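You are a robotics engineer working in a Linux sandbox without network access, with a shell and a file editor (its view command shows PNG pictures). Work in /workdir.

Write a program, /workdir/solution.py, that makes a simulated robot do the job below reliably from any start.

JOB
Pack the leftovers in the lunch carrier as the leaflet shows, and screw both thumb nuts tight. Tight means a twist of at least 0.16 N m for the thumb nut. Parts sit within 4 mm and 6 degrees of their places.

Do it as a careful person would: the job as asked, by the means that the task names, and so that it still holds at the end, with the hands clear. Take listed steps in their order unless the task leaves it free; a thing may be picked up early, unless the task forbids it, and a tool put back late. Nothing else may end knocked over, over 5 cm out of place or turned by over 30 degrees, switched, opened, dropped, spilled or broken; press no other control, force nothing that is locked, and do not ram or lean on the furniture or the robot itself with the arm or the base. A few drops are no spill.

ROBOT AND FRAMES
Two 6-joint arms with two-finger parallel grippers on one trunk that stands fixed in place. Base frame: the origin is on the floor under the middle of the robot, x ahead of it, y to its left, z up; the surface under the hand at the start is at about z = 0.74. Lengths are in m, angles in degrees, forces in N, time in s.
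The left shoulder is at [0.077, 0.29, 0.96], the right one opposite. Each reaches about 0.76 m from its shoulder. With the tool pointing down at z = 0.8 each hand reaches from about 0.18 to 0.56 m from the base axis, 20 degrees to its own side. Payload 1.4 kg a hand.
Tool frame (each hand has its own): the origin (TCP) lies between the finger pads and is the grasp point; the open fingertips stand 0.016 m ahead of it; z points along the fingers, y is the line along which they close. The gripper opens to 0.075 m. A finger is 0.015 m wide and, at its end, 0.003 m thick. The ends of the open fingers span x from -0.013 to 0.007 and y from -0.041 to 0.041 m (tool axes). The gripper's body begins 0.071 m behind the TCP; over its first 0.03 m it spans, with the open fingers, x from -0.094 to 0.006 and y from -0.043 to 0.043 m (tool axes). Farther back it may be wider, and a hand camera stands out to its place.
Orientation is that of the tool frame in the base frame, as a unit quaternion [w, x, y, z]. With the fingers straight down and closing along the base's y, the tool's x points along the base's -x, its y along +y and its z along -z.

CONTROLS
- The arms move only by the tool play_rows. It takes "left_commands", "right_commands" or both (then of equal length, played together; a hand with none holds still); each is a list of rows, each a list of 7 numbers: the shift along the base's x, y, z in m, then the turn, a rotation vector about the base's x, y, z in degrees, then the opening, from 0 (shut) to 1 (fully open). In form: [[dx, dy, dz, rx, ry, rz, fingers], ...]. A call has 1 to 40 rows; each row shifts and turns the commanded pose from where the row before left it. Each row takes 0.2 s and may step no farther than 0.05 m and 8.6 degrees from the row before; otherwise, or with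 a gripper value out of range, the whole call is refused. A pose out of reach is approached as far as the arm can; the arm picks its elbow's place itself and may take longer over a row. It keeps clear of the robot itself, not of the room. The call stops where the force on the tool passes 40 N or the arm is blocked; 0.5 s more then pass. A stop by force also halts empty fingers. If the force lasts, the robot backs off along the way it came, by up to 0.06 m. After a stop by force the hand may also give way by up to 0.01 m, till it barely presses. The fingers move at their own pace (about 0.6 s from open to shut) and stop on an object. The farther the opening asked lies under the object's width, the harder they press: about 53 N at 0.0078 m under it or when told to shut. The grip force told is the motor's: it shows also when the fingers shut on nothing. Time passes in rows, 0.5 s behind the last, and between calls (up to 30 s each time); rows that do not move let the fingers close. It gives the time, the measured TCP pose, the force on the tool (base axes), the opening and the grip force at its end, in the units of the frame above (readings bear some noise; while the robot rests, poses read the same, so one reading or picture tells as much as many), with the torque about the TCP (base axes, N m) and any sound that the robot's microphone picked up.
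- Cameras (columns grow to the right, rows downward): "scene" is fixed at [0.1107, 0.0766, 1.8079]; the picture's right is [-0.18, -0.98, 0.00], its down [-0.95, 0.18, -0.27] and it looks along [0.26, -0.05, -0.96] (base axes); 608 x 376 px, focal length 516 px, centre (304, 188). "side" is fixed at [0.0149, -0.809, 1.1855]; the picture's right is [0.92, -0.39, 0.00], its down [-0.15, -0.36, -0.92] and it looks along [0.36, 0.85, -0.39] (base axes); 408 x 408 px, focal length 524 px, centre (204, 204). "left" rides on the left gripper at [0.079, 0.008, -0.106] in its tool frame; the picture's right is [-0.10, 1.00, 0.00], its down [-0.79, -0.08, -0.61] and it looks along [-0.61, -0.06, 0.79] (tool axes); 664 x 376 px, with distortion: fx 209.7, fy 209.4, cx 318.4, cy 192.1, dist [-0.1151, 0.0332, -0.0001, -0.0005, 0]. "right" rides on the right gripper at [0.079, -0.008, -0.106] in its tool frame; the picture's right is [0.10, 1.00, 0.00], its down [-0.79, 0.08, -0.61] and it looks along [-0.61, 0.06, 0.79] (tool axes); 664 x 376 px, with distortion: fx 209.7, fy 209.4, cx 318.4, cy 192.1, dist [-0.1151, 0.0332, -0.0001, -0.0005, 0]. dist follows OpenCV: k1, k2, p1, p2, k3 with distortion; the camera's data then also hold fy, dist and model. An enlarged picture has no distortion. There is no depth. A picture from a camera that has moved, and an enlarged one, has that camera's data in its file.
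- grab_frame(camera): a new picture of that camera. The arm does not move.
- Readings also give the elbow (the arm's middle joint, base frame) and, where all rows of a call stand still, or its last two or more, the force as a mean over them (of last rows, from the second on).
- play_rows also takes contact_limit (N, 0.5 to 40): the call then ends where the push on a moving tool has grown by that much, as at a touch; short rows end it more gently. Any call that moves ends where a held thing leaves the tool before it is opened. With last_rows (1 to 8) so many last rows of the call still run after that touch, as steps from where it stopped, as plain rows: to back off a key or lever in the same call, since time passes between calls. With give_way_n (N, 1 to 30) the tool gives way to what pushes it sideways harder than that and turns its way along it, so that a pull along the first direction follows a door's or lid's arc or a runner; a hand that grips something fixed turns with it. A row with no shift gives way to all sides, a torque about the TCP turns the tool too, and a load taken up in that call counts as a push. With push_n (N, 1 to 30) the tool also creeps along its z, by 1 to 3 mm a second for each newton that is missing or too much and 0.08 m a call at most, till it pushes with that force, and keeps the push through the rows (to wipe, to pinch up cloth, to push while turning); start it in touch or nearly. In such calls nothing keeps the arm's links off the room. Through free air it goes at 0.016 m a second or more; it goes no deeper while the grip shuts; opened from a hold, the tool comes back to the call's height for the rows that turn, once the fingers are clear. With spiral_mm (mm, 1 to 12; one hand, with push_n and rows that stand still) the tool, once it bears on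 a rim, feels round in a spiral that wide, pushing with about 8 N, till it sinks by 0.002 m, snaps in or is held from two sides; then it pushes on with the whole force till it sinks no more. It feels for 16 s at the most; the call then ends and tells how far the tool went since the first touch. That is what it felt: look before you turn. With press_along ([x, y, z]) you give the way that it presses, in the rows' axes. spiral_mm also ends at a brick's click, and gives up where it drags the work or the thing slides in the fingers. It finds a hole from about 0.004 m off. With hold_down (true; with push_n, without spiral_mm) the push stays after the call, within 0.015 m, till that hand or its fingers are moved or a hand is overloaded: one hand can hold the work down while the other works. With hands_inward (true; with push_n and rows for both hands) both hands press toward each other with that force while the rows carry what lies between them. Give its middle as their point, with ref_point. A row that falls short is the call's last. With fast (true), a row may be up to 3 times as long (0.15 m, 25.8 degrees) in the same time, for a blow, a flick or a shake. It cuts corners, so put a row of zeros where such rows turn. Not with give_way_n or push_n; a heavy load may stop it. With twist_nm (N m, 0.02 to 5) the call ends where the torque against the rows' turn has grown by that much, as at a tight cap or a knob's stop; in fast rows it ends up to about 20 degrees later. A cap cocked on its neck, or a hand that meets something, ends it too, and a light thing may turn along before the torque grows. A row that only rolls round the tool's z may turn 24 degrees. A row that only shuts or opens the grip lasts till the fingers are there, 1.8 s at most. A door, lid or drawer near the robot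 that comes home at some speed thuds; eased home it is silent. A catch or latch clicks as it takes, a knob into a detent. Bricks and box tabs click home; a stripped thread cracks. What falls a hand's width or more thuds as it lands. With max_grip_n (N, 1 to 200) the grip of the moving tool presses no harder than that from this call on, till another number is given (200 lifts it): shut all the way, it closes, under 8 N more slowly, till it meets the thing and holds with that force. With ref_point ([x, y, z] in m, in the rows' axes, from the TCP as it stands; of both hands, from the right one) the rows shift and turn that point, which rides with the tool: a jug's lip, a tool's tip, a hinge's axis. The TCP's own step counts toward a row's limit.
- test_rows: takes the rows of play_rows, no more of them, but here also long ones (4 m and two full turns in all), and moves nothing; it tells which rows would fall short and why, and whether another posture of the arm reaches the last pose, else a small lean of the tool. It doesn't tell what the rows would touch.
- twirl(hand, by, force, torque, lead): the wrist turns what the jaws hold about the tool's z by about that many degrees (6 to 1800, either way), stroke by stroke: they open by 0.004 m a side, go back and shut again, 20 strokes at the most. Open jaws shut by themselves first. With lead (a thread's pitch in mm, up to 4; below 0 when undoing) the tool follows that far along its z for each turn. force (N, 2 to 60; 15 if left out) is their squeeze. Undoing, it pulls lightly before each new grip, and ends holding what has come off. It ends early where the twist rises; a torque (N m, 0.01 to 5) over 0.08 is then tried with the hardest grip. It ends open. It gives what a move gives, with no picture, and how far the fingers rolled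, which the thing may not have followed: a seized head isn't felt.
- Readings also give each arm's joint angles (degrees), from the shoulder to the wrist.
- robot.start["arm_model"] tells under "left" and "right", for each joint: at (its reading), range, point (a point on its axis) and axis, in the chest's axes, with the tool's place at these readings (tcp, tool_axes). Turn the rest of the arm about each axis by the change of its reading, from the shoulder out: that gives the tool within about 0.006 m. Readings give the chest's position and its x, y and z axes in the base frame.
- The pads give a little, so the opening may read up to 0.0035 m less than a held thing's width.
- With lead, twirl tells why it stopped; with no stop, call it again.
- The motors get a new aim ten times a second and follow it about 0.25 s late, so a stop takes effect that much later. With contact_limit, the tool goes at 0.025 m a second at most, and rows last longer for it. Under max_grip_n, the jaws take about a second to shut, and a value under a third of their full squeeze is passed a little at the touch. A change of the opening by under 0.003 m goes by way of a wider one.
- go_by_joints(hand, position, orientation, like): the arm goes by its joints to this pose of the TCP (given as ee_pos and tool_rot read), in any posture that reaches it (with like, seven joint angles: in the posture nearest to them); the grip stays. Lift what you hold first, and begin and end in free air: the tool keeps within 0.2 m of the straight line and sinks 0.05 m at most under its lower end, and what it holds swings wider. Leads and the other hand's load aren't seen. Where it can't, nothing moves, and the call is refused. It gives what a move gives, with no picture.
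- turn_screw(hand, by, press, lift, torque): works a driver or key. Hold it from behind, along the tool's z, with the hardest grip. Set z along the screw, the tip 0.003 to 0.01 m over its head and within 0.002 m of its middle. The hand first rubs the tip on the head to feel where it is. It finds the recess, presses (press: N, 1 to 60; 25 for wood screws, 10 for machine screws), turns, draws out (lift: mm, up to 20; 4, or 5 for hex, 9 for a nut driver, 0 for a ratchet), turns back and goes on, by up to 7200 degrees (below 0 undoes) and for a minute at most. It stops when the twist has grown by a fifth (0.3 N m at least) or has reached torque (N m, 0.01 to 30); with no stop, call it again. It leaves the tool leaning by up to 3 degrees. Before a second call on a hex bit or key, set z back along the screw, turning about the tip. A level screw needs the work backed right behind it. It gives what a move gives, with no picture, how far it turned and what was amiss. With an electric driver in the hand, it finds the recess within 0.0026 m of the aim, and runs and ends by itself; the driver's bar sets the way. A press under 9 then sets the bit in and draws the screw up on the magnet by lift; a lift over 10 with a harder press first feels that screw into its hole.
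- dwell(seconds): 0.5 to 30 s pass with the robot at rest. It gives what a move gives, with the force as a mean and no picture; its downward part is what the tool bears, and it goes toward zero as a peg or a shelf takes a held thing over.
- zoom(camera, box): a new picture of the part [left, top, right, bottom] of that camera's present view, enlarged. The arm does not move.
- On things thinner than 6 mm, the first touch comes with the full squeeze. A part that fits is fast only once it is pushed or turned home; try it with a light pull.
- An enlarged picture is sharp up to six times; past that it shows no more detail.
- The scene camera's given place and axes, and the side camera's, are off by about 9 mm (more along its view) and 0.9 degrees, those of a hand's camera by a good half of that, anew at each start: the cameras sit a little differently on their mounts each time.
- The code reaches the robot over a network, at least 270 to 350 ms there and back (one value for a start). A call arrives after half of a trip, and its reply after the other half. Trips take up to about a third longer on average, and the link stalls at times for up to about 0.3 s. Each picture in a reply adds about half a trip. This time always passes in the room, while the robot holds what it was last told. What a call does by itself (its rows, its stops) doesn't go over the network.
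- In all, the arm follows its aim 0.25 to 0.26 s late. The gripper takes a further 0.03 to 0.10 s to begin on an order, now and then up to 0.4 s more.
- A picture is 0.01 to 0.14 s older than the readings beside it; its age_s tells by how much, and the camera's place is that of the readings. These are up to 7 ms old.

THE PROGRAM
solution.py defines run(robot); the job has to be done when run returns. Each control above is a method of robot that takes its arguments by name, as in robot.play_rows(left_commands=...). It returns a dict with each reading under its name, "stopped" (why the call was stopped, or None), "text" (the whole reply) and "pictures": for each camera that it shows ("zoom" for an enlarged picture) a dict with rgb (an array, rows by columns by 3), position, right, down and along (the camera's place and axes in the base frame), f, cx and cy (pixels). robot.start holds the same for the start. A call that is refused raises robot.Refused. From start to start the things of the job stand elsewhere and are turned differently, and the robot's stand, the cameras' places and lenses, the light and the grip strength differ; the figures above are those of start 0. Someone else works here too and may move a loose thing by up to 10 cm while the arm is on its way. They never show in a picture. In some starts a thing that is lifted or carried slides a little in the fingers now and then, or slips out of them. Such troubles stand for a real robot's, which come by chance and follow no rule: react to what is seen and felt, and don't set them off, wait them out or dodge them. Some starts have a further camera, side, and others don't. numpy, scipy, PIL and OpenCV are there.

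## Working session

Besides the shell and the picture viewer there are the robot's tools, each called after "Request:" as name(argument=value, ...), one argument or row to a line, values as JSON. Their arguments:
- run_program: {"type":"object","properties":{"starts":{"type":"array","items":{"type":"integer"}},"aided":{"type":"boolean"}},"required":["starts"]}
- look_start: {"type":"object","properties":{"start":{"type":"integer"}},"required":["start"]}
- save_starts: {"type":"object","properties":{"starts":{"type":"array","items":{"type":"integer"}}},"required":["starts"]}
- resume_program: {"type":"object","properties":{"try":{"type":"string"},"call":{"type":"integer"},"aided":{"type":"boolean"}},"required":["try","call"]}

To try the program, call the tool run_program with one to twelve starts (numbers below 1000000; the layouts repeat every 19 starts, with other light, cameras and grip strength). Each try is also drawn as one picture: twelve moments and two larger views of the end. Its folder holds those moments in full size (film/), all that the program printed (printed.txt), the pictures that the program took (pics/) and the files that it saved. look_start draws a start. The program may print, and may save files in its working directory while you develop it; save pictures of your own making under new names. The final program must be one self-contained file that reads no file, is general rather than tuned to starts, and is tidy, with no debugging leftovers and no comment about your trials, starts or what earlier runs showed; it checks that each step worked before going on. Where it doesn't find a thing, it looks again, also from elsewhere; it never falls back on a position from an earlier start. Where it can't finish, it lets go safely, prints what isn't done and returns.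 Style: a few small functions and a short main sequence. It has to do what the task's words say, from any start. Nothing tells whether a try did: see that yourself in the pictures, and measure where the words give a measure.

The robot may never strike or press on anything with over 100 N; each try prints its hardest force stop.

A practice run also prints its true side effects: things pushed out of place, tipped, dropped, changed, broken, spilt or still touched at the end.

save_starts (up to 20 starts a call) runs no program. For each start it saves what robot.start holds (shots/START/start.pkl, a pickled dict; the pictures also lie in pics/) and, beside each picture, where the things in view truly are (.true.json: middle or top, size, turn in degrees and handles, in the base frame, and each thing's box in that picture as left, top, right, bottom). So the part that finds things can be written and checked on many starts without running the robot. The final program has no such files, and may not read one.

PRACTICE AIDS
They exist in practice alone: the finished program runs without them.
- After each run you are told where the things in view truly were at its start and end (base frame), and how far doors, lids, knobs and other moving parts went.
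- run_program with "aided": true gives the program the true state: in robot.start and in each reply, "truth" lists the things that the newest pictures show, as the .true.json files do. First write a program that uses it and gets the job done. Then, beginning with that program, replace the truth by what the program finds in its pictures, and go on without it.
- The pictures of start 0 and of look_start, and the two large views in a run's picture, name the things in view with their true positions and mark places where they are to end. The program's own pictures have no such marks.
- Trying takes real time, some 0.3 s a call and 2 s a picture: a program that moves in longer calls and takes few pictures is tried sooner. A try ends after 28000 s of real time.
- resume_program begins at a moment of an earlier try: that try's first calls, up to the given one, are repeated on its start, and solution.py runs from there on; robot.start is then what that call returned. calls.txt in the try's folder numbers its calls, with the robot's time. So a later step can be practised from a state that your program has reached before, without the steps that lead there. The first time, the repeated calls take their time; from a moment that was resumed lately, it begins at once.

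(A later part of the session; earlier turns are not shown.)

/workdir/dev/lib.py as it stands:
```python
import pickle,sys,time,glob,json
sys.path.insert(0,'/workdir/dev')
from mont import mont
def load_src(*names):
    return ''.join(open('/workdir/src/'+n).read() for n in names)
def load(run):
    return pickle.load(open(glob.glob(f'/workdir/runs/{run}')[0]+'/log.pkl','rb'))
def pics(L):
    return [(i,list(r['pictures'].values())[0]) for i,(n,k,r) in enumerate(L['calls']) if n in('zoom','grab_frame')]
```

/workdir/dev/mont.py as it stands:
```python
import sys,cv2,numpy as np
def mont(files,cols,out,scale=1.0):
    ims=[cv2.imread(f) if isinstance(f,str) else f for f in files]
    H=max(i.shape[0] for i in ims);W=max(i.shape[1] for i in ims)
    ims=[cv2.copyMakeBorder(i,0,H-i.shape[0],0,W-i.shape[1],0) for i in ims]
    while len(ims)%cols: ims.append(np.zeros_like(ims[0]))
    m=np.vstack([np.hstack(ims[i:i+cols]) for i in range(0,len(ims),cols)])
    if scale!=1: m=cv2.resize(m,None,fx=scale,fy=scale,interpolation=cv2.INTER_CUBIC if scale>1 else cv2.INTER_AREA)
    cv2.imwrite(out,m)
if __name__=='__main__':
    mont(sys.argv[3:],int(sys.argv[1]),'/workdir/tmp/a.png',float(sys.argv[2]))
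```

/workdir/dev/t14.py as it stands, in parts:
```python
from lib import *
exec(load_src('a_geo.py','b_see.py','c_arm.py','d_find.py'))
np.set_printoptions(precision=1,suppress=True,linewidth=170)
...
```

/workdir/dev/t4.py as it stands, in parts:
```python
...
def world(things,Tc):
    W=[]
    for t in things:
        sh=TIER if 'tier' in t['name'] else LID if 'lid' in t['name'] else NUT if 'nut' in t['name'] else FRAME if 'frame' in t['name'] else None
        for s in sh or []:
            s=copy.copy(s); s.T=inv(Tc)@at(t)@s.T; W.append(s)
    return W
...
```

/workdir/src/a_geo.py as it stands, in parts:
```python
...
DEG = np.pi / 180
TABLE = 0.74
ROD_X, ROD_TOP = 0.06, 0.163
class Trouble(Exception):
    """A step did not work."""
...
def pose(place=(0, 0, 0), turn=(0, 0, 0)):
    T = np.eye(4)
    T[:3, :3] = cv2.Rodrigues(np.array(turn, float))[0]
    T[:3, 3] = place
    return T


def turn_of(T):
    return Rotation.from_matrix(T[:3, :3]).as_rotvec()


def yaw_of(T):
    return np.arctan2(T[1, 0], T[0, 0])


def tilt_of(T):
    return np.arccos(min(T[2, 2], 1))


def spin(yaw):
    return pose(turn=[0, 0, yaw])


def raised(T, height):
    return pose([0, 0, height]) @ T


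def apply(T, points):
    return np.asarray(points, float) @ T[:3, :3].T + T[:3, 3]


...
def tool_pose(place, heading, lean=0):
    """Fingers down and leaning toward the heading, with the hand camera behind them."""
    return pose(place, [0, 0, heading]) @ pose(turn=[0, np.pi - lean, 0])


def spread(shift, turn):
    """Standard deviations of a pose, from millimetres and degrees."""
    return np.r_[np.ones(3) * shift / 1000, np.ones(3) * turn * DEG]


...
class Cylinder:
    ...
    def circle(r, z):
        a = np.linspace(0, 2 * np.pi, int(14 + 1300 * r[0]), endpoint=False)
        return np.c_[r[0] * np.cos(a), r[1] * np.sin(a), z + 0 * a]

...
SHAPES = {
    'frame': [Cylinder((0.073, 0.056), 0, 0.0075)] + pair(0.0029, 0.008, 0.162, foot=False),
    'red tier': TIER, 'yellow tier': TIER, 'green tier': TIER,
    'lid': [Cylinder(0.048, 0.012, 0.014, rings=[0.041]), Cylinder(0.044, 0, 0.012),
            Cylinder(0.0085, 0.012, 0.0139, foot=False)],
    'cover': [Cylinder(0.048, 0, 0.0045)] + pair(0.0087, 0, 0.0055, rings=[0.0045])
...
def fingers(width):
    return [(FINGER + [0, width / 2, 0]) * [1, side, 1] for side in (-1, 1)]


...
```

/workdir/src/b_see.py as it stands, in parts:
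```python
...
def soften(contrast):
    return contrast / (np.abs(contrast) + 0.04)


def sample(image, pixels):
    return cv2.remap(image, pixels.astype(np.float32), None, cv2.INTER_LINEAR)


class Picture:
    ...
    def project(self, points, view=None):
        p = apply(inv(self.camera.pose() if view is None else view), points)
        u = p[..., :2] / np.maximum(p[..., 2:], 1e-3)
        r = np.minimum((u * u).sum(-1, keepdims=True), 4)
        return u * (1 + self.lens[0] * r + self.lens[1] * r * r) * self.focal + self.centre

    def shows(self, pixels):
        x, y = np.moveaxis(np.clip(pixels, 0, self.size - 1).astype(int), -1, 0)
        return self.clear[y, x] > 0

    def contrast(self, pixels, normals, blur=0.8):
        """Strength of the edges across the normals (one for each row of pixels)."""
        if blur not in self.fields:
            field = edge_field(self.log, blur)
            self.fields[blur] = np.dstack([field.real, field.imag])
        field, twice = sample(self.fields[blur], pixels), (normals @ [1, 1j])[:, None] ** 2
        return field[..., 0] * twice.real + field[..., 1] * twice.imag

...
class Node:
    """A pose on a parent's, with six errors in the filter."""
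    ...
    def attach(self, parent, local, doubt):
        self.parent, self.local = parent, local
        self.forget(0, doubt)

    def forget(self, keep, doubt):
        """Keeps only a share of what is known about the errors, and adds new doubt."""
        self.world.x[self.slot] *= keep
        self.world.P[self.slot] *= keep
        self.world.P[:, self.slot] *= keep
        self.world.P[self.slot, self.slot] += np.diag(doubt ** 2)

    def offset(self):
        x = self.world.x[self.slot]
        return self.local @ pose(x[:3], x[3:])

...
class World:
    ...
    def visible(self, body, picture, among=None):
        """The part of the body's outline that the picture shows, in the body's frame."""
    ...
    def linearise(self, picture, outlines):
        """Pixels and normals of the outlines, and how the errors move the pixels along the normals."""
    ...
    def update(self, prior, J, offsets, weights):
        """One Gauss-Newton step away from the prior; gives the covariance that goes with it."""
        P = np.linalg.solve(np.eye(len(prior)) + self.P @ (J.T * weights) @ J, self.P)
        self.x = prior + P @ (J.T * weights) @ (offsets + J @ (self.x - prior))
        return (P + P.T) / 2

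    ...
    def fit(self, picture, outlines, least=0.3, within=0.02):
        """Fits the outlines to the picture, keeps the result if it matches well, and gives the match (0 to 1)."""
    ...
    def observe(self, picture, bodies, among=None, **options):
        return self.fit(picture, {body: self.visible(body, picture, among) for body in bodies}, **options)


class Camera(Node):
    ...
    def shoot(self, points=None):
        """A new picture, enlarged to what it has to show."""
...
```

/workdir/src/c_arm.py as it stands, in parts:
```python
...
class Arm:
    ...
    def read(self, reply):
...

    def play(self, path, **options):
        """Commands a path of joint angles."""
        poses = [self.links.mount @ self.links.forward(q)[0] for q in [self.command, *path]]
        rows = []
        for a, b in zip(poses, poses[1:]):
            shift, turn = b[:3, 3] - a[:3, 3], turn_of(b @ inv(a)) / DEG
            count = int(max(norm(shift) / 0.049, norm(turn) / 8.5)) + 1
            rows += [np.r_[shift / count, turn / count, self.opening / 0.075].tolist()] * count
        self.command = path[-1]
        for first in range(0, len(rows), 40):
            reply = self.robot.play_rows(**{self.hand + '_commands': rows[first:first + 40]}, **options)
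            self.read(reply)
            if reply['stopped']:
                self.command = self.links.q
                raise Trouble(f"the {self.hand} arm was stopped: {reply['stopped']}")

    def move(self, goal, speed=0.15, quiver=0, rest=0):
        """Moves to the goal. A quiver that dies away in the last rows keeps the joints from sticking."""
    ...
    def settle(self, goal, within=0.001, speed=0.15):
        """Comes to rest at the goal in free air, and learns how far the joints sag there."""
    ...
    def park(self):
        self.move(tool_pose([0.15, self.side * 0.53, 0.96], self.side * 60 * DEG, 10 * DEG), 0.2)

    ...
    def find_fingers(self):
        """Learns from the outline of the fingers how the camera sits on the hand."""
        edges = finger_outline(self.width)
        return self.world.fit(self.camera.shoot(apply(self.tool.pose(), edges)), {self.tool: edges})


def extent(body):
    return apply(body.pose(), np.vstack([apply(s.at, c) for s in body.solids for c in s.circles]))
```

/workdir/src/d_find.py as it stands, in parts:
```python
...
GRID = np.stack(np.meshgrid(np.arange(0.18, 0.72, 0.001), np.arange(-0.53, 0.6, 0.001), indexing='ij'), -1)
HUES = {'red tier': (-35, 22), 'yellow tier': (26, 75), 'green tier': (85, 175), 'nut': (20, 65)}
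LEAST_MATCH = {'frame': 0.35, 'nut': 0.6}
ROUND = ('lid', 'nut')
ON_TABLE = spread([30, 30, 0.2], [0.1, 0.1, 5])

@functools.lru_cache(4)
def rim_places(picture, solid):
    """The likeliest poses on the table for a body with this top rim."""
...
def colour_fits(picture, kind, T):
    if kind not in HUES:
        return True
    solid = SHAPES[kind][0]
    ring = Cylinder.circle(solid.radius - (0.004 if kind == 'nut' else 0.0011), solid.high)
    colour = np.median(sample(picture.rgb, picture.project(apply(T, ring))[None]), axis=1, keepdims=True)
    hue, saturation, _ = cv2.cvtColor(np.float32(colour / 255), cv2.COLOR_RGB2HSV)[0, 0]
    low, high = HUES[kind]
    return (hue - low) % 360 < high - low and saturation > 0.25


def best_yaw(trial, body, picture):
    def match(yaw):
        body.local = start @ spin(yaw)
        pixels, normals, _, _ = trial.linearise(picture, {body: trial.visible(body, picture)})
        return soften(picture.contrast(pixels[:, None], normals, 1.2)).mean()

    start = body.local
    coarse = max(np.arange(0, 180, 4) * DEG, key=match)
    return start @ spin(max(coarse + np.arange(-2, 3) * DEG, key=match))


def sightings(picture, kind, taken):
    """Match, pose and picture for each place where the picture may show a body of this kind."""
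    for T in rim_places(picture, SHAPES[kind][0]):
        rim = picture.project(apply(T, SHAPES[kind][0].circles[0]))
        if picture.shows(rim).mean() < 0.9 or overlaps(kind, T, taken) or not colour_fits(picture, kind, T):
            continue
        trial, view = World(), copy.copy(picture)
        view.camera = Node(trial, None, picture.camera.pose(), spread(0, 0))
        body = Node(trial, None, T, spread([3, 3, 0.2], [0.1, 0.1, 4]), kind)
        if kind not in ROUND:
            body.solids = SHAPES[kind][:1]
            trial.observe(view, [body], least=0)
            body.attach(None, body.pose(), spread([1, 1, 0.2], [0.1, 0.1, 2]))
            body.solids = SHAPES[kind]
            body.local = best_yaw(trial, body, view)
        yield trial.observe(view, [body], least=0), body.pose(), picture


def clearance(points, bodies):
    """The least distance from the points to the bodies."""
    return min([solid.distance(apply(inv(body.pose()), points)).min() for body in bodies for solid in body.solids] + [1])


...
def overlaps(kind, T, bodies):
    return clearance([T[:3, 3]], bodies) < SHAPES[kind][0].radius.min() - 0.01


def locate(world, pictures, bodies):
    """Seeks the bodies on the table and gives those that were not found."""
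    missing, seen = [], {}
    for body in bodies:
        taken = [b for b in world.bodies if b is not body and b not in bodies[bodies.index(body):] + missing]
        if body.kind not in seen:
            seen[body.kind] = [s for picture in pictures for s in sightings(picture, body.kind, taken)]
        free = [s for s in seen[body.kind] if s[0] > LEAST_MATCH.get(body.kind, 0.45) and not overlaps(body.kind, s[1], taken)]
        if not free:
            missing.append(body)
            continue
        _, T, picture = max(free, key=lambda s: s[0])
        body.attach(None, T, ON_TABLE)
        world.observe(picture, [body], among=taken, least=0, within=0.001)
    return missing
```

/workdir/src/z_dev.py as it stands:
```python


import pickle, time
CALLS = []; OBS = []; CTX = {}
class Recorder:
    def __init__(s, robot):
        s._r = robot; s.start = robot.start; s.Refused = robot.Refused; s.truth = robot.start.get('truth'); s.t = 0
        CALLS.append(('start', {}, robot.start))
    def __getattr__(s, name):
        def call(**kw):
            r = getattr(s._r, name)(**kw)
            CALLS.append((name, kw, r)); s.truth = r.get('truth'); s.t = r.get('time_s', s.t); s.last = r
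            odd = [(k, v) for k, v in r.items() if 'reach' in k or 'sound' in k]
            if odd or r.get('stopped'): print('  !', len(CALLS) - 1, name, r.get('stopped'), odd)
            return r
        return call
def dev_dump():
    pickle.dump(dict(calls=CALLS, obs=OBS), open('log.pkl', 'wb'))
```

View /workdir/tmp/a.png

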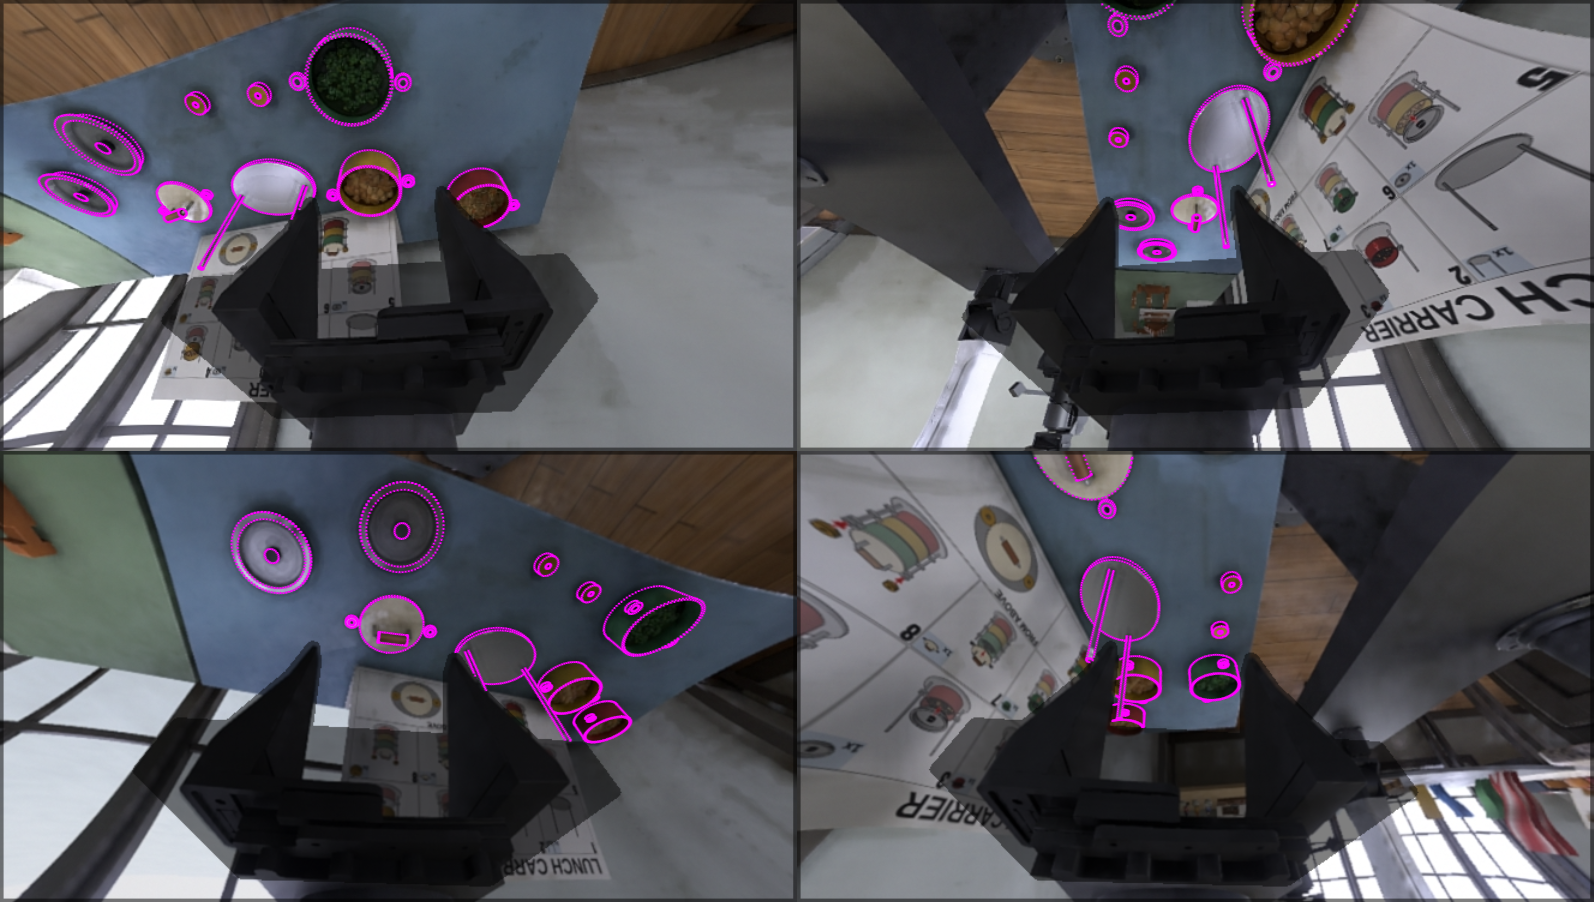

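```bash
cd /workdir/src; python3 - <<'E'
s=open('d_find.py').read()
s=s.replace("@functools.lru_cache(4)\n","")
i=s.index('def sightings'); j=s.index('def clearance')
s=s[:i]+'''def sightings(picture, kind, taken):
    """Match, pose and picture for each free place where the picture may show a body of this shape."""
    for T in rim_places(picture, SHAPES[kind][0]):
        rim = picture.project(apply(T, SHAPES[kind][0].circles[0]))
        if picture.shows(rim).mean() < 0.8 or overlaps(kind, T, taken):
            continue
        trial, view = World(), copy.copy(picture)
        view.camera = Node(trial, None, picture.camera.pose(), spread(0, 0))
        body = Node(trial, None, T, spread([3, 3, 0.2], [0.1, 0.1, 4]), kind)
        if kind not in ROUND:
            body.solids = SHAPES[kind][:1]
            if trial.observe(view, [body], least=0) < LEAST_MATCH.get(kind, 0.45) - 0.1:
                continue
            body.attach(None, body.pose(), spread([1, 1, 0.2], [0.1, 0.1, 2]))
            body.solids = SHAPES[kind]
            body.local = best_yaw(trial, body, view)
        match = trial.observe(view, [body], least=0)
        if match > LEAST_MATCH.get(kind, 0.45):
            yield match, body.pose(), picture


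'''+s[j:]
i=s.index('def locate')
s=s[:i]+'''def locate(world, pictures, bodies):
    """Seeks the bodies on the table and gives those that were not found."""
    taken, seen, found = [body for body in world.bodies if body not in bodies], {}, {}
    for body in bodies:
        shape = body.solids[0]
        if shape not in seen:
            seen[shape] = [s for picture in pictures for s in sightings(picture, body.kind, taken)]
        for _, T, picture in sorted(seen[shape], key=lambda s: -s[0]):
            if colour_fits(picture, body.kind, T) and not overlaps(body.kind, T, taken):
                body.attach(None, T, ON_TABLE)
                taken.append(body)
                found[body] = picture
                break
    outlines = {body: world.visible(body, picture, taken) for body, picture in found.items()}
    for picture in pictures:
        world.fit(picture, {b: outlines[b] for b in found if found[b] is picture}, least=0, within=0.001)
    return [body for body in bodies if body not in found]
'''
open('d_find.py','w').write(s)
E
sed -i '/^import functools/d' a_geo.py; cd ../dev; python3 t14.py 008_start3 008_start11 008_start12 008_start15 | cut -c1-200
```

```text
008_start3 7.0s [] red -5,-15/2 yel -6,-14/-1 gre -4,-16/-2 cov -5,-14/0 lid -5,-13 lid -5,-14 fra -5,-14/0 nut -7,-13 nut -5,-13
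 | 67 59 67 55 74 46 59 83 60 | 64 67 59 46 61 0 0 0 0 | 59 56 84 73 66 61 50 82 49 | 62 61 65 64 42 50 48 0 0
     red -3,-4/2 yel -4,-4/-1 gre -4,-5/-1 cov -6,-5/0 lid -5,-4 lid -6,-5 fra -5,-4/0 nut -5,-2 nut -6,-4
008_start11 5.7s [] red 2,19/0 yel 2,16/0 gre 1,16/0 cov 1,14/0 lid 1,14 lid 2,14 fra 2,15/-5 nut 1,15 nut 2,14
 | 65 63 60 72 69 49 60 82 74 | 63 68 46 52 38 53 62 0 0 | 60 86 73 54 62 67 56 78 74 | 59 68 51 37 54 68 47 49 0
     red -4,14/0 yel -3,11/0 gre -4,12/0 cov -3,9/0 lid -4,9 lid -3,8 fra -2,10/-4 nut -4,10 nut -3,9
008_start12 8.2s ['green tier'] red -13,11/0 yel -14,10/0 gre -351,-277/-82 cov -15,9/0 lid -15,8 lid -16,8 fra -14,9/-1 nut -14,10 nut -16,9
 | 50 66 38 16 52 37 39 1 0 | 59 20 51 38 16 0 0 0 0 | 41 46 85 76 63 67 52 48 0 | 50 67 69 63 62 43 0 0 0
     red -15,10/0 yel -12,9/1 gre -351,-277/-82 cov -9,7/0 lid -8,5 lid -5,5 fra -10,8/-1 nut -11,6 nut -7,10
008_start15 8.4s ['green tier'] red -10,7/15 yel -11,4/-1 gre -330,-162/-47 cov -17,3/-1 lid -15,5 lid -19,4 fra -14,3/-1 nut -17,5 nut -10,4
 | 74 75 60 72 55 66 84 65 0 | 69 72 51 76 62 65 40 0 0 | 61 68 85 70 64 51 82 54 0 | 56 74 71 44 49 51 0 0 0
     red -3,5/15 yel -3,3/0 gre -330,-162/-47 cov -6,2/0 lid -5,3 lid -7,2 fra -4,2/0 nut -6,2 nut -3,3
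```

```bash
cd /workdir/dev; cat > t15.py <<'E'
from lib import *
exec(load_src('a_geo.py','b_see.py','c_arm.py','d_find.py'))
ims=[]
for run in sys.argv[1:]:
    L=load(run)
    class R: start=L['calls'][0][2]
    w=World(); sc=Camera(w,R,'scene'); P=pics(L)[:3]; o=[]
    for i,p in P:
        pic=Picture(p,sc)
        for m,T,_ in sightings(pic,'red tier',[]):
            ring=Cylinder.circle(np.ones(2)*.0469,.044); col=np.median(sample(pic.rgb,pic.project(apply(T,ring))[None]),axis=1,keepdims=True)
            h,s_,v=cv2.cvtColor(np.float32(col/255),cv2.COLOR_RGB2HSV)[0,0]
            if s_>.15 and m>.5:
                o.append('%.2f h%d s%.2f'%(m,h,s_)); b=Node(w,None,T,spread(0,0),'red tier'); c=pic.project(T[:3,3]+[0,0,.03]); k=3
                M=np.float32([[k,0,110-k*c[0]+1],[0,k,110-k*c[1]+1]])+[[0,0,50],[0,0,50]]; im=cv2.warpAffine(pic.rgb[:,:,::-1],M,(320,320),flags=cv2.INTER_CUBIC)
                for u in w.linearise(pic,{b:w.visible(b,pic)})[0]: cv2.circle(im,tuple(np.round((M@np.r_[u,1])*16).astype(int)),8,(255,0,255),-1,cv2.LINE_AA,4)
                cv2.putText(im,o[-1],(3,14),0,.5,(255,255,255)); ims.append(im)
    print(run,o)
mont(ims,5,'/workdir/tmp/a.png')
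E
python3 t15.py 008_start12 008_start15
```

```text
008_start12 ['0.80 h41 s0.52', '0.71 h127 s0.25', '0.80 h41 s0.51', '0.78 h5 s0.53', '0.75 h128 s0.25']
008_start15 ['0.75 h36 s0.57', '0.74 h37 s0.56', '0.72 h106 s0.23', '0.69 h13 s0.58', '0.64 h4 s0.56', '0.72 h36 s0.61', '0.71 h38 s0.61', '0.74 h117 s0.23']
```

View /workdir/tmp/a.png

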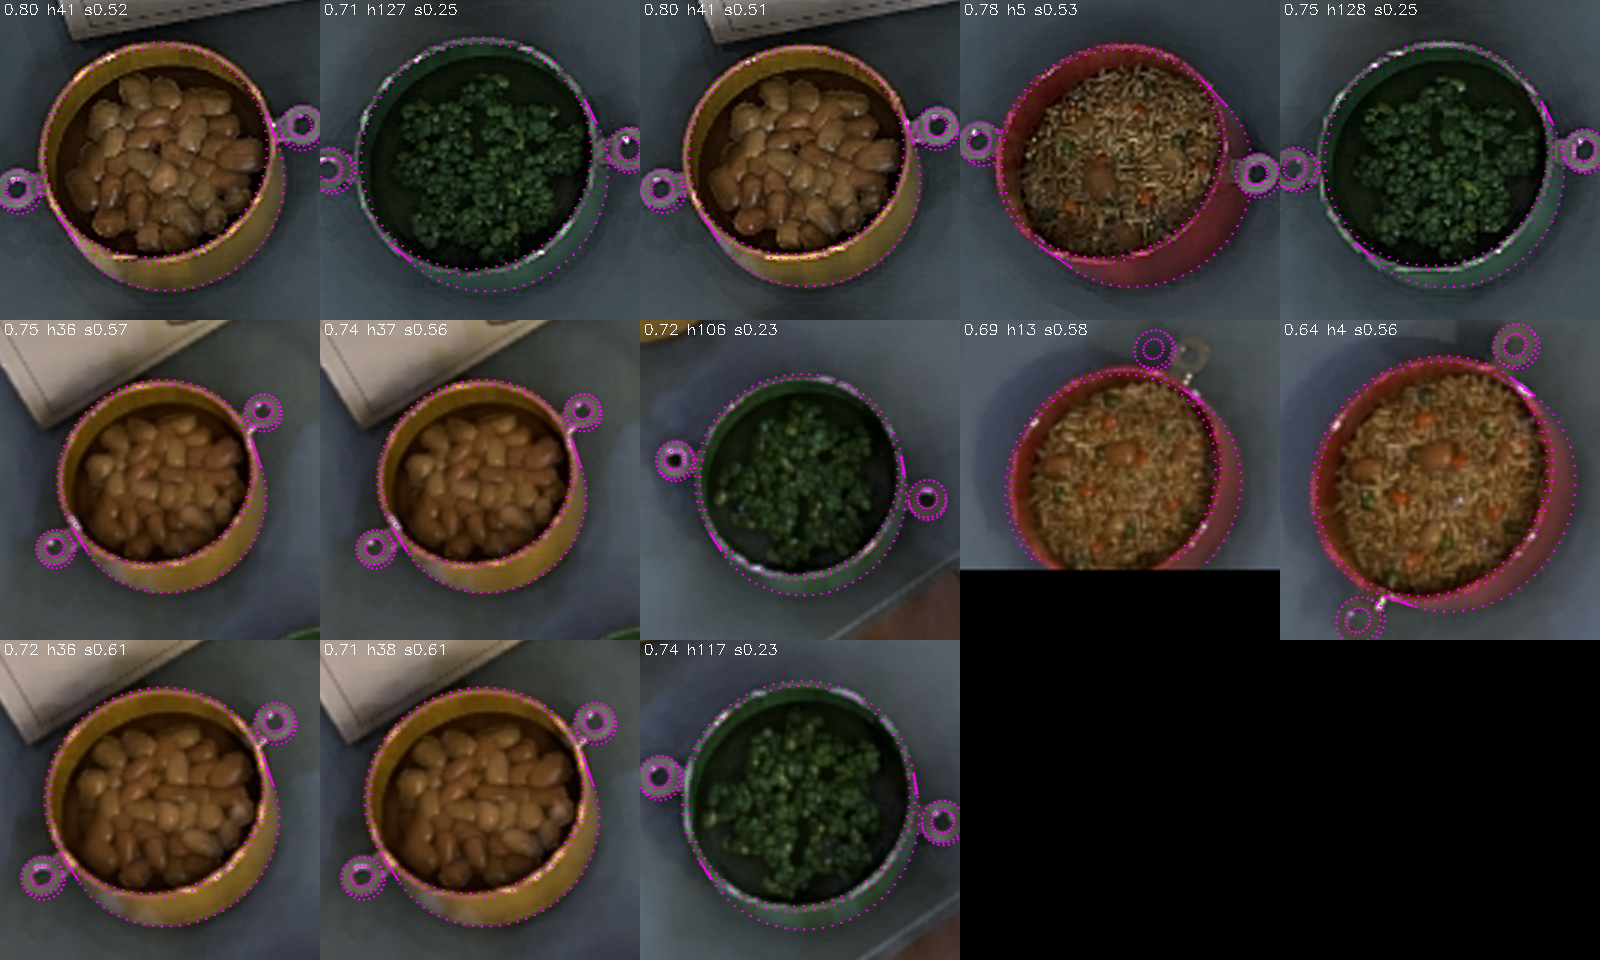

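```bash
cd /workdir/src; python3 - <<'E'
s=open('d_find.py').read()
s=s.replace('''    solid = SHAPES[kind][0]
    ring = Cylinder.circle(solid.radius - (0.004 if kind == 'nut' else 0.0011), solid.high)
    colour = np.median(sample(picture.rgb, picture.project(apply(T, ring))[None]), axis=1, keepdims=True)
''','''    ring = apply(T, Cylinder.circle([0.009] * 2, 0.016) if kind == 'nut' else Cylinder.circle([0.046] * 2, 0.038))
    far_side = ring[(ring - T[:3, 3])[:, :2] @ (T - picture.camera.pose())[:2, 3] >= 0]
    colour = np.median(sample(picture.rgb, picture.project(far_side)[None]), axis=1, keepdims=True)
''').replace("saturation > 0.25","saturation > 0.2")
s=s.replace('''        pixels, normals, _, _ = trial.linearise(picture, {body: trial.visible(body, picture)})
        return soften(picture.contrast(pixels[:, None], normals, 1.2)).mean()
''','''        edges = trial.visible(body, picture)
        edges = edges[norm(edges[:, 0, :2], axis=1) > 0.05]
        if len(edges) < 10:
            return 0
        pixels, normals, _, _ = trial.linearise(picture, {body: edges})
        return soften(picture.contrast(pixels[:, None], normals, 1.2)).sum() / (len(edges) + 30)
''')
s=s.replace("np.arange(0, 180, 4) * DEG","np.arange(0, 180, 3) * DEG").replace("coarse + np.arange(-2, 3) * DEG","coarse + np.arange(-1, 2) * DEG")
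s=s.replace("            yield match, body.pose(), picture","            yield match * picture.shows(picture.project(extent(body))).mean() ** 2, body.pose(), picture")
s=s.replace('''    return [body for body in bodies if body not in found]''','''    for body in found:
        body.forget(1, spread([1, 1, 0], [0, 0, 3]))
    return [body for body in bodies if body not in found]''')
open('d_find.py','w').write(s)
E
cd ../dev; python3 t14.py 008_start11 008_start12 008_start15 | cut -c1-200
cd ../src; cat > e_plan.py <<'E'


# Planning: which arm takes a body, by which grip, and where on the table there is room.

def box(xs, ys, zs):
    return np.array(list(itertools.product(xs, ys, zs)))


HAND = np.vstack([box(np.linspace(-0.094, 0.006, 11), np.linspace(-0.043, 0.043, 10), [-0.062, -0.1]),
                  box(np.linspace(0.02, 0.1, 9), [-0.015, 0, 0.015], [-0.1]),
                  box([-0.1, -0.044, 0.012], [-0.06, 0, 0.06], [-0.15, -0.2])])
OPENING = {'frame': 0.045, 'lid': 0.04, 'cover': 0.04, 'nut': 0.05}
HOVER = 0.05


def grips(kind, upright=False):
    """Tool poses in the body's frame, the most wanted first."""
    if kind == 'frame':
        return [tool_pose([-ROD_X, 0, 0.12], heading * DEG, 20 * DEG) for heading in (80, -80, 60, -60)]
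    if 'tier' in kind:
        return [tool_pose([-0.003, side * 0.047, 0.044], 0, lean * DEG) for lean in (20, 30, 10, 40) for side in (-1, 1)]
    height = {'lid': 0.0195, 'cover': 0.0363, 'nut': 0.0185}[kind]
    return [tool_pose([0, 0, height], 0, lean * DEG) for lean in ([0] if upright else (10, 20, 0, 30, 40))]


def turns(kind):
    """The turns that leave a body as it was."""
    return np.arange(0, 360, 15 if kind in ROUND else 180) * DEG


def ease(arm, tool, body, obstacles):
    """Above 0 where the arm gets to this tool pose with room to spare; 1 at the best."""
    margin = min(arm.margin(tool), arm.margin(raised(tool, HOVER)))
    if margin < 0:
        return -1
    finger_points = np.vstack(fingers(OPENING.get(body.kind, 0.022)))
    edges = (finger_points[:, None] + finger_points) / 2
    edges = edges[finger_points[:, None, 1] * finger_points[:, 1] > 0]
    room = min(clearance(apply(tool, np.vstack([HAND, edges])), [b for b in obstacles if b is not body]),
               arm.world.room_behind(apply(tool, HAND)))
    return min(margin / (12 * DEG), room / 0.02, 1) + 0.1 * min(margin / (40 * DEG), 1)


def choose(arms, body, start, end, upright=False):
    """The best arm, grip and end pose to take the body from the start to the end, or None."""
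    def best(arm, T, grip):
        return max((ease(arm, T @ spin(turn) @ grip, body, arm.world.bodies), turn) for turn in turns(body.kind))

    plans = []
    for arm, (rank, grip) in itertools.product(arms, enumerate(grips(body.kind, upright))):
        taking, turn = best(arm, start, grip)
        if taking > 0.15:
            giving, end_turn = best(arm, end, grip)
            plans.append((min(taking, giving) + 0.1 * (taking + giving) - 0.03 * rank, arm, spin(turn) @ grip, end_turn - turn))
    quality, *plan = max(plans, key=lambda plan: plan[0], default=[0])
    return plan if quality > 0.2 else None
E
cat > f_job.py <<'E'


# The job.

LOOSE = spread([3, 3, 0.2], [0.1, 0.1, 3])
IN_HAND = spread(2, 3)
STACK = [('red tier', 0.008), ('lid', 0.04), ('yellow tier', 0.054), ('lid', 0.086), ('green tier', 0.1), ('cover', 0.144)]
THREADS_AT = {'cover': ROD_TOP, 'nut': ROD_TOP}


class Job(World):
    def __init__(self, robot):
        super().__init__()
        self.robot = robot
        self.arms = [Arm(self, robot, hand) for hand in ('left', 'right')]
        self.scene = Camera(self, robot, 'scene')
        kinds = ['red tier', 'yellow tier', 'green tier', 'cover', 'lid', 'lid', 'frame', 'nut', 'nut']
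        self.bodies = [Node(self, None, pose(), ON_TABLE, kind) for kind in kinds]
        self.frame = self.bodies[6]

    def loose(self, kind=None):
        return [body for body in self.bodies if not body.parent and kind in (None, body.kind)]

    def carrier(self):
        return [body for body in self.bodies if self.frame in (body, body.parent)]

    def room_behind(self, points):
        """How far the points stay from the leaflet, which leans back behind the frame's first place."""
        x, y, z = (points - self.first_place).T
        return np.maximum(0.075 + 0.3 * z - x, np.maximum(np.abs(y) - 0.29, z - 0.32)).min()

    def survey(self):
        for arm in self.arms:
            arm.park()
        pictures = [self.scene.shoot(box([0.25, 0.64], [y - 0.22, y + 0.22], [TABLE])) for y in (-0.3, 0.03, 0.36)]
        missing = locate(self, pictures, self.loose())
        if missing:
            raise Trouble('not found: ' + ', '.join(body.kind for body in missing))

    def calibrate(self, arm):
        for y, heading, lean in ((0.24, -10, 10), (0.1, -80, 20)):
            arm.move(tool_pose([0.36, arm.side * y, 0.98], arm.side * heading * DEG, lean * DEG), 0.2)
            arm.find_fingers()
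            picture, eye = arm.shoot(), arm.camera.pose()[:3, 3]
            for body in sorted(self.bodies, key=lambda b: -len(self.visible(b, picture)) / norm(b.pose()[:3, 3] - eye)):
                self.observe(picture, [body], least=0.45)
        arm.park()

    def travel(self, arm, goal, height):
        """Up, across above everything, and down to the goal."""
        here = arm.tool.pose()
        for T in (here, goal):
            arm.move(arm.nearest(raised(T, max(height - T[2, 3], 0))))

    def pick(self, arm, body, grip):
        arm.opening = OPENING.get(body.kind, 0.022)
        self.travel(arm, raised(body.pose() @ grip, HOVER), 0.95)
        for height in (HOVER, 0.022):
            arm.settle(raised(body.pose() @ grip, height), 0.002)
            body.forget(1, LOOSE)
            if self.observe(arm.shoot([body]), [body], least=0.3) < 0.3:
                raise Trouble(f'the {body.kind} is not where it was')
        arm.settle(raised(body.pose() @ grip, 0.022), 0.0015)
        arm.move(body.pose() @ grip, 0.03, quiver=1.2, rest=8)
        note('at grip', arm, body, body.pose() @ grip)
        arm.grip(0)
        body.attach(arm.tool, inv(arm.tool.pose()) @ body.pose(), IN_HAND)
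        note('gripped', arm, body)
        arm.move(raised(arm.tool.pose(), 0.02), 0.05)

    def hold_at(self, arm, body, goal):
        return goal @ inv(body.offset())

    def look(self, arm, body, others):
        picture = arm.shoot([body] + others)
        body.forget(1, spread(1, 1))
        if self.observe(picture, [body], least=0.3) < 0.3:
            raise Trouble(f'the {body.kind} has left the fingers')
        if others:
            self.frame.forget(1, spread([0.5, 0.5, 0], [0, 0, 0.3]))
            self.observe(picture, others)

    def align(self, arm, body, seat, height, within):
        for _ in range(4):
            arm.settle(raised(self.frame.pose() @ seat, height) @ inv(body.offset()), within)
            self.look(arm, body, self.carrier())
            error = inv(raised(self.frame.pose() @ seat, height)) @ body.pose()
            note('align %.3f' % height, arm, body, error=error)
            if norm(error[:2, 3]) + 0.05 * norm(turn_of(error)[:2 if body.kind in ROUND else 3]) < 1.5 * within:
                return

    def release(self, arm, body, parent):
        arm.grip(OPENING.get(body.kind, 0.022))
        T = body.pose()
        body.attach(parent, inv(parent.pose()) @ T if parent else T, spread(2, 2))
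        arm.move(raised(arm.tool.pose(), HOVER), 0.08)
        self.observe(arm.shoot([body]), [body])
        note('released', arm, body)

    def shift(self, body, place):
        arm, grip, turn = choose(self.arms, body, body.pose(), place)
        self.pick(arm, body, grip)
        arm.settle(raised(pose(body.pose()[:3, 3] * [1, 1, 0] + [0, 0, TABLE], [0, 0, yaw_of(body.pose())]), 0.02) @ inv(body.offset()), 0.003)
        self.look(arm, body, [])
        note('lifted', arm, body)
        goal = place @ spin(turn)
        arm.settle(raised(goal, 0.025) @ inv(body.offset()), 0.003, 0.1)
        self.look(arm, body, [])
        note('over', arm, body)
        arm.settle(raised(goal, 0.01) @ inv(body.offset()), 0.003, 0.1)
        arm.sag = 0 * arm.sag
        arm.move(goal @ inv(body.offset()), 0.02, quiver=1, rest=8)
        note('down', arm, body)
        self.release(arm, body, None)
        return arm

    def pack(self, body, seat):
        arm, grip, turn = choose(self.arms, body, body.pose(), self.frame.pose() @ seat, body.kind == 'nut')
        print('plan', body.kind, arm.hand, np.round(grip[:3, 3], 3), round(np.degrees(np.arccos(-grip[2, 2]))))
        for other in self.arms:
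            if other is not arm:
                other.move(other.nearest(raised(other.tool.pose(), max(0.96 - other.tool.pose()[2, 3], 0))))
                other.park()
        self.pick(arm, body, grip)
        seat = seat @ spin(turn)
        arm.settle(raised(arm.tool.pose(), 0.04), 0.004)
        self.look(arm, body, [])
        note('lifted', arm, body)
        clear = ROD_TOP + 0.015 - seat[2, 3]
        above = raised(self.frame.pose() @ seat, clear) @ inv(body.offset())
        self.travel(arm, above, above[2, 3] + 0.005)
        self.align(arm, body, seat, clear, 0.002)
        tips = ROD_TOP - seat[2, 3] - (0.029 if 'tier' in body.kind else 0)
        if body.kind != 'lid':
            self.align(arm, body, seat, tips + 0.007, 0.0008)
            if body.kind == 'nut':
                return arm
            height = max(tips - 0.014, 0.005)
            while True:
                arm.sag = arm.sag + 0.4 * arm.move(raised(self.frame.pose() @ seat, height) @ inv(body.offset()), 0.03, quiver=1, rest=6)
                self.look(arm, body, self.carrier())
                note('down %.3f' % height, arm, body, error=inv(raised(self.frame.pose() @ seat, height)) @ body.pose())
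                if height <= 0.005:
                    break
                height = max(height - 0.04, 0.005)
        else:
            self.align(arm, body, seat, 0.02, 0.0008)
            arm.move(raised(self.frame.pose() @ seat, 0.004) @ inv(body.offset()), 0.02, quiver=1, rest=4)
        arm.sag = 0 * arm.sag
        arm.move(raised(self.frame.pose() @ seat, -0.002) @ inv(body.offset()), 0.02, quiver=1, rest=8)
        note('seated', arm, body, error=inv(self.frame.pose() @ seat) @ body.pose())
        self.release(arm, body, self.frame)
        note('seat', arm, body, error=inv(self.frame.pose() @ seat) @ body.pose())
        return arm
E
python3 - <<'E'
s=open('c_arm.py').read()
s=s.replace('''    def play(self''','''    def nearest(self, goal):
        """The goal, drawn toward the shoulder as far as the arm needs to reach it."""
        inward = (self.links.mount - goal)[:3, 3] * [1, 1, 0]
        options = (pose(inward * share) @ goal for share in np.arange(0, 0.4, 0.02))
        return next((T for T in options if self.margin(T) > 3 * DEG), goal)

    def play(self''')
open('c_arm.py','w').write(s)
E
cat >> z_dev.py <<'E'
NAME={'frame':'carrier frame','red tier':'fried rice tier','yellow tier':'chicken tier','green tier':'broccoli tier','lid':'inner lid','cover':'carrier cover','nut':'thumb nut'}
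def state_of(w):
    nodes = {}
    for a in w.arms:
        nodes.update({a.hand + '.base': a.links.parent, a.hand + '.tool': a.tool, a.hand + '.cam': a.camera})
    nodes['scene'] = w.scene
    nodes.update({i: b for i, b in enumerate(w.bodies)})
    name = {id(n): k for k, n in nodes.items()}
    return name, dict(x=w.x.copy(), P=w.P.astype(np.float64).copy(), q=[a.links.q.copy() for a in w.arms], width=[a.width for a in w.arms],
                local={k: (n.local.copy(), name.get(id(n.parent))) for k, n in nodes.items()})
_fit = World.fit
def fit_logged(w, picture, outlines, *a, **k):
    if not hasattr(w, 'arms'): return _fit(w, picture, outlines, *a, **k)
    name, st = state_of(w); ok = sum(map(len, outlines.values())) >= 15
    before = w.linearise(picture, outlines)[0] if ok else np.zeros((0, 2))
    m = _fit(w, picture, outlines, *a, **k)
    after = w.linearise(picture, outlines)[0] if ok else before
    call = max(i for i, c in enumerate(CALLS) if c[0] in ('zoom', 'grab_frame') and list(c[2]['pictures'].values())[0]['rgb'] is picture.rgb)
    OBS.append(dict(call=call, state=st, bodies=[name[id(b)] for b in outlines], kinds=[b.kind for b in outlines], cam=name[id(picture.camera)], match=m, before=before, after=after, x=w.x.copy(), clear=np.packbits(picture.clear), k=k))
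    CTX.setdefault('m', []).append(m)
    return m
World.fit = fit_logged
def note(tag, arm, body, goal=None, error=None):
    r = arm.robot; s = '%3d %4.0fs %-12s' % (len(CALLS) - 1, r.t, tag)
    if goal is not None: error = inv(goal) @ arm.tool.pose()
    if error is not None: s += ' err %5.1f %5.1f %5.1f r %4.1f %4.1f %4.1f' % (*error[:3, 3] * 1000, *turn_of(error) / DEG)
    if CTX.get('m'): s += ' m ' + ' '.join('%d' % (100 * m) for m in CTX.pop('m')[-3:])
    tr = [t for t in r.truth or [] if t['name'] == NAME[body.kind]]
    if tr:
        T = body.pose(); t = min(tr, key=lambda t: norm(T[:3, 3] - t['centre'])); f = [t for t in r.truth if t['name'] == NAME['frame']]
        s += ' | true z %.3f tilt %s' % (t['foot_top_z'][0], t['tilt'])
        s += ' xy %s' % (np.round((np.array(t['centre']) - f[0]['centre'])[:2] * 1000).astype(int) if f and body.kind != 'frame' else t['centre'][:2]) + ' yaw %d' % t['yaw']
        s += ' est z %.4f tilt %.1f' % (T[2, 3], tilt_of(T) / DEG)
    print(s, 'w %.1f' % (arm.width * 1000))
E
cat > x2.py <<'E'
def run(robot):
    robot = Recorder(robot)
    try:
        job = Job(robot); job.survey(); job.first_place = job.frame.pose()[:3, 3]
        for arm in job.arms: job.calibrate(arm)
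        job.shift(job.frame, pose([0.385, 0, TABLE], [0, 0, -np.pi / 2]))
        for kind, z in STACK:
            job.pack(job.loose(kind)[0], pose([0, 0, z]))
    except Trouble as e: print('TROUBLE', e)
    finally: dev_dump()
E
./mk.sh a_geo.py b_see.py c_arm.py d_find.py e_plan.py f_job.py z_dev.py x2.py
```

```text
008_start11 7.5s [] red 6,23/1 yel 5,17/0 gre 4,16/0 cov 4,14/0 lid 4,14 lid 5,13 fra 5,15/1 nut 4,14 nut 5,14
 | 65 63 56 75 70 52 59 84 76 | 71 69 44 53 66 82 83 0 0 | 60 86 73 69 62 66 56 79 76 | 65 69 67 49 67 71 74 78 0
     red 2,15/-1 yel 2,10/0 gre 1,11/0 cov 0,7/0 lid 0,7 lid 0,7 fra 1,8/0 nut 0,8 nut 1,8
008_start12 10.7s [] red -13,10/0 yel -14,9/0 gre -14,10/0 cov -16,8/0 lid -15,8 lid -16,8 fra -15,9/-1 nut -14,10 nut -16,9
 | 56 76 64 65 50 68 64 84 31 | 72 57 66 54 0 0 0 0 0 | 53 51 86 76 57 66 67 71 59 | 57 68 69 66 57 65 56 0 0
     red -12,8/0 yel -8,8/1 gre -10,5/1 cov -3,6/1 lid -3,4 lid 0,4 fra -5,6/0 nut -8,5 nut -3,9
008_start15 10.7s [] red -9,4/-1 yel -11,3/-1 gre -11,4/-1 cov -16,2/0 lid -14,4 lid -18,3 fra -13,2/-1 nut -17,4 nut -10,2
 | 73 75 75 69 72 56 66 84 67 | 70 72 52 76 62 74 65 0 0 | 61 68 85 71 60 64 56 81 52 | 56 74 56 71 59 51 51 0 0
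     red -2,3/0 yel -3,1/0 gre -4,2/-1 cov -5,0/0 lid -5,1 lid -7,0 fra -4,1/0 nut -6,1 nut -3,1
```

```bash
cd /workdir; wc -l solution.py; tail -12 solution.py; ls src
```

```text
882 solution.py
        s += ' est z %.4f tilt %.1f' % (T[2, 3], tilt_of(T) / DEG)
    print(s, 'w %.1f' % (arm.width * 1000))
def run(robot):
    robot = Recorder(robot)
    try:
        job = Job(robot); job.survey(); job.first_place = job.frame.pose()[:3, 3]
        for arm in job.arms: job.calibrate(arm)
        job.shift(job.frame, pose([0.385, 0, TABLE], [0, 0, -np.pi / 2]))
        for kind, z in STACK:
            job.pack(job.loose(kind)[0], pose([0, 0, z]))
    except Trouble as e: print('TROUBLE', e)
    finally: dev_dump()
a_geo.py
b_see.py
c_arm.py
d_find.py
e_plan.py
f_job.py
mk.sh
x1.py
x2.py
z_dev.py
```

Request:
run_program(
  starts=[10],
  aided=true,
)

```text
start 10: the program ran to its end; ended at 185 s after 76 calls; force stops 0; side effects: lt rice is still touched; picture: runs/009_start10/film.png
truly, at the start (base frame, m): carrier frame middle [0.46, 0.004, 0.821], turned -89.0 degrees; fried rice tier middle [0.515, 0.378, 0.762], turned 32.0 degrees; chicken tier middle [0.456, 0.208, 0.762], turned -87.0 degrees; broccoli tier middle [0.301, 0.25, 0.762], turned 93.0 degrees; inner lid middle [0.358, -0.155, 0.747], turned -93.0 degrees; inner lid middle [0.364, -0.353, 0.747], turned 2.0 degrees; carrier cover middle [0.482, -0.188, 0.762], turned -86.0 degrees; thumb nut middle [0.366, 0.403, 0.748], turned 49.0 degrees; thumb nut middle [0.302, -0.043, 0.748], turned 14.0 degrees; carrier leaflet middle [0.608, -0.01, 0.888], turned -90.0 degrees
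truly, at the end (base frame, m): carrier frame middle [0.373, 0.006, 0.821], turned -90.0 degrees; fried rice tier middle [0.512, 0.379, 0.803], turned 43.0 degrees; chicken tier middle [0.456, 0.208, 0.762], turned -87.0 degrees; broccoli tier middle [0.301, 0.25, 0.762], turned 93.0 degrees; inner lid middle [0.358, -0.155, 0.747], turned -93.0 degrees; inner lid middle [0.364, -0.353, 0.747], turned 2.0 degrees; carrier cover middle [0.482, -0.188, 0.762], turned -86.0 degrees; thumb nut middle [0.366, 0.403, 0.748], turned 49.0 degrees; thumb nut middle [0.302, -0.043, 0.748], turned 14.0 degrees; short log middle [0.404, -0.63, 0.754], turned -3.0 degrees; window log middle [0.334, -0.76, 0.754], turned -92.0 degrees; door log middle [0.394, -0.76, 0.754], turned -87.0 degrees; window log middle [0.459, -0.76, 0.754], turned -88.0 degrees; carrier leaflet middle [0.608, -0.01, 0.888], turned -90.0 degrees
 33   92s at grip      err  -1.4  -0.1  -4.4 r  0.1 -0.3  0.1 m 0 67 69 | true z 0.740 tilt 0 xy [0.46, 0.004] yaw -89 est z 0.7402 tilt 0.1 w 44.6
 34   93s gripped      | true z 0.740 tilt 0 xy [0.46, 0.004] yaw -89 est z 0.7402 tilt 0.1 w 5.6
 42  111s lifted       m 63 | true z 0.746 tilt 4 xy [0.451, 0.017] yaw -84 est z 0.7546 tilt 3.1 w 5.7
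 46  120s over         m 77 | true z 0.762 tilt 2 xy [0.379, -0.004] yaw -89 est z 0.7658 tilt 1.3 w 5.7
 50  133s down         | true z 0.740 tilt 0 xy [0.373, 0.006] yaw -90 est z 0.7366 tilt 2.7 w 5.7
 53  136s released     m 66 | true z 0.740 tilt 0 xy [0.373, 0.006] yaw -90 est z 0.7387 tilt 0.9 w 44.8
plan red tier left [-0.003  0.047  0.044] 20
 70  174s at grip      err  -5.9  -0.9  -6.3 r  0.4 -1.2 -0.0 m 61 70 | true z 0.740 tilt 0 xy [142 372] yaw 32 est z 0.7399 tilt 0.0 w 21.9
 71  176s gripped      | true z 0.739 tilt 2 xy [152 376] yaw 43 est z 0.7399 tilt 0.0 w 3.2
TROUBLE the red tier has left the fingers
```

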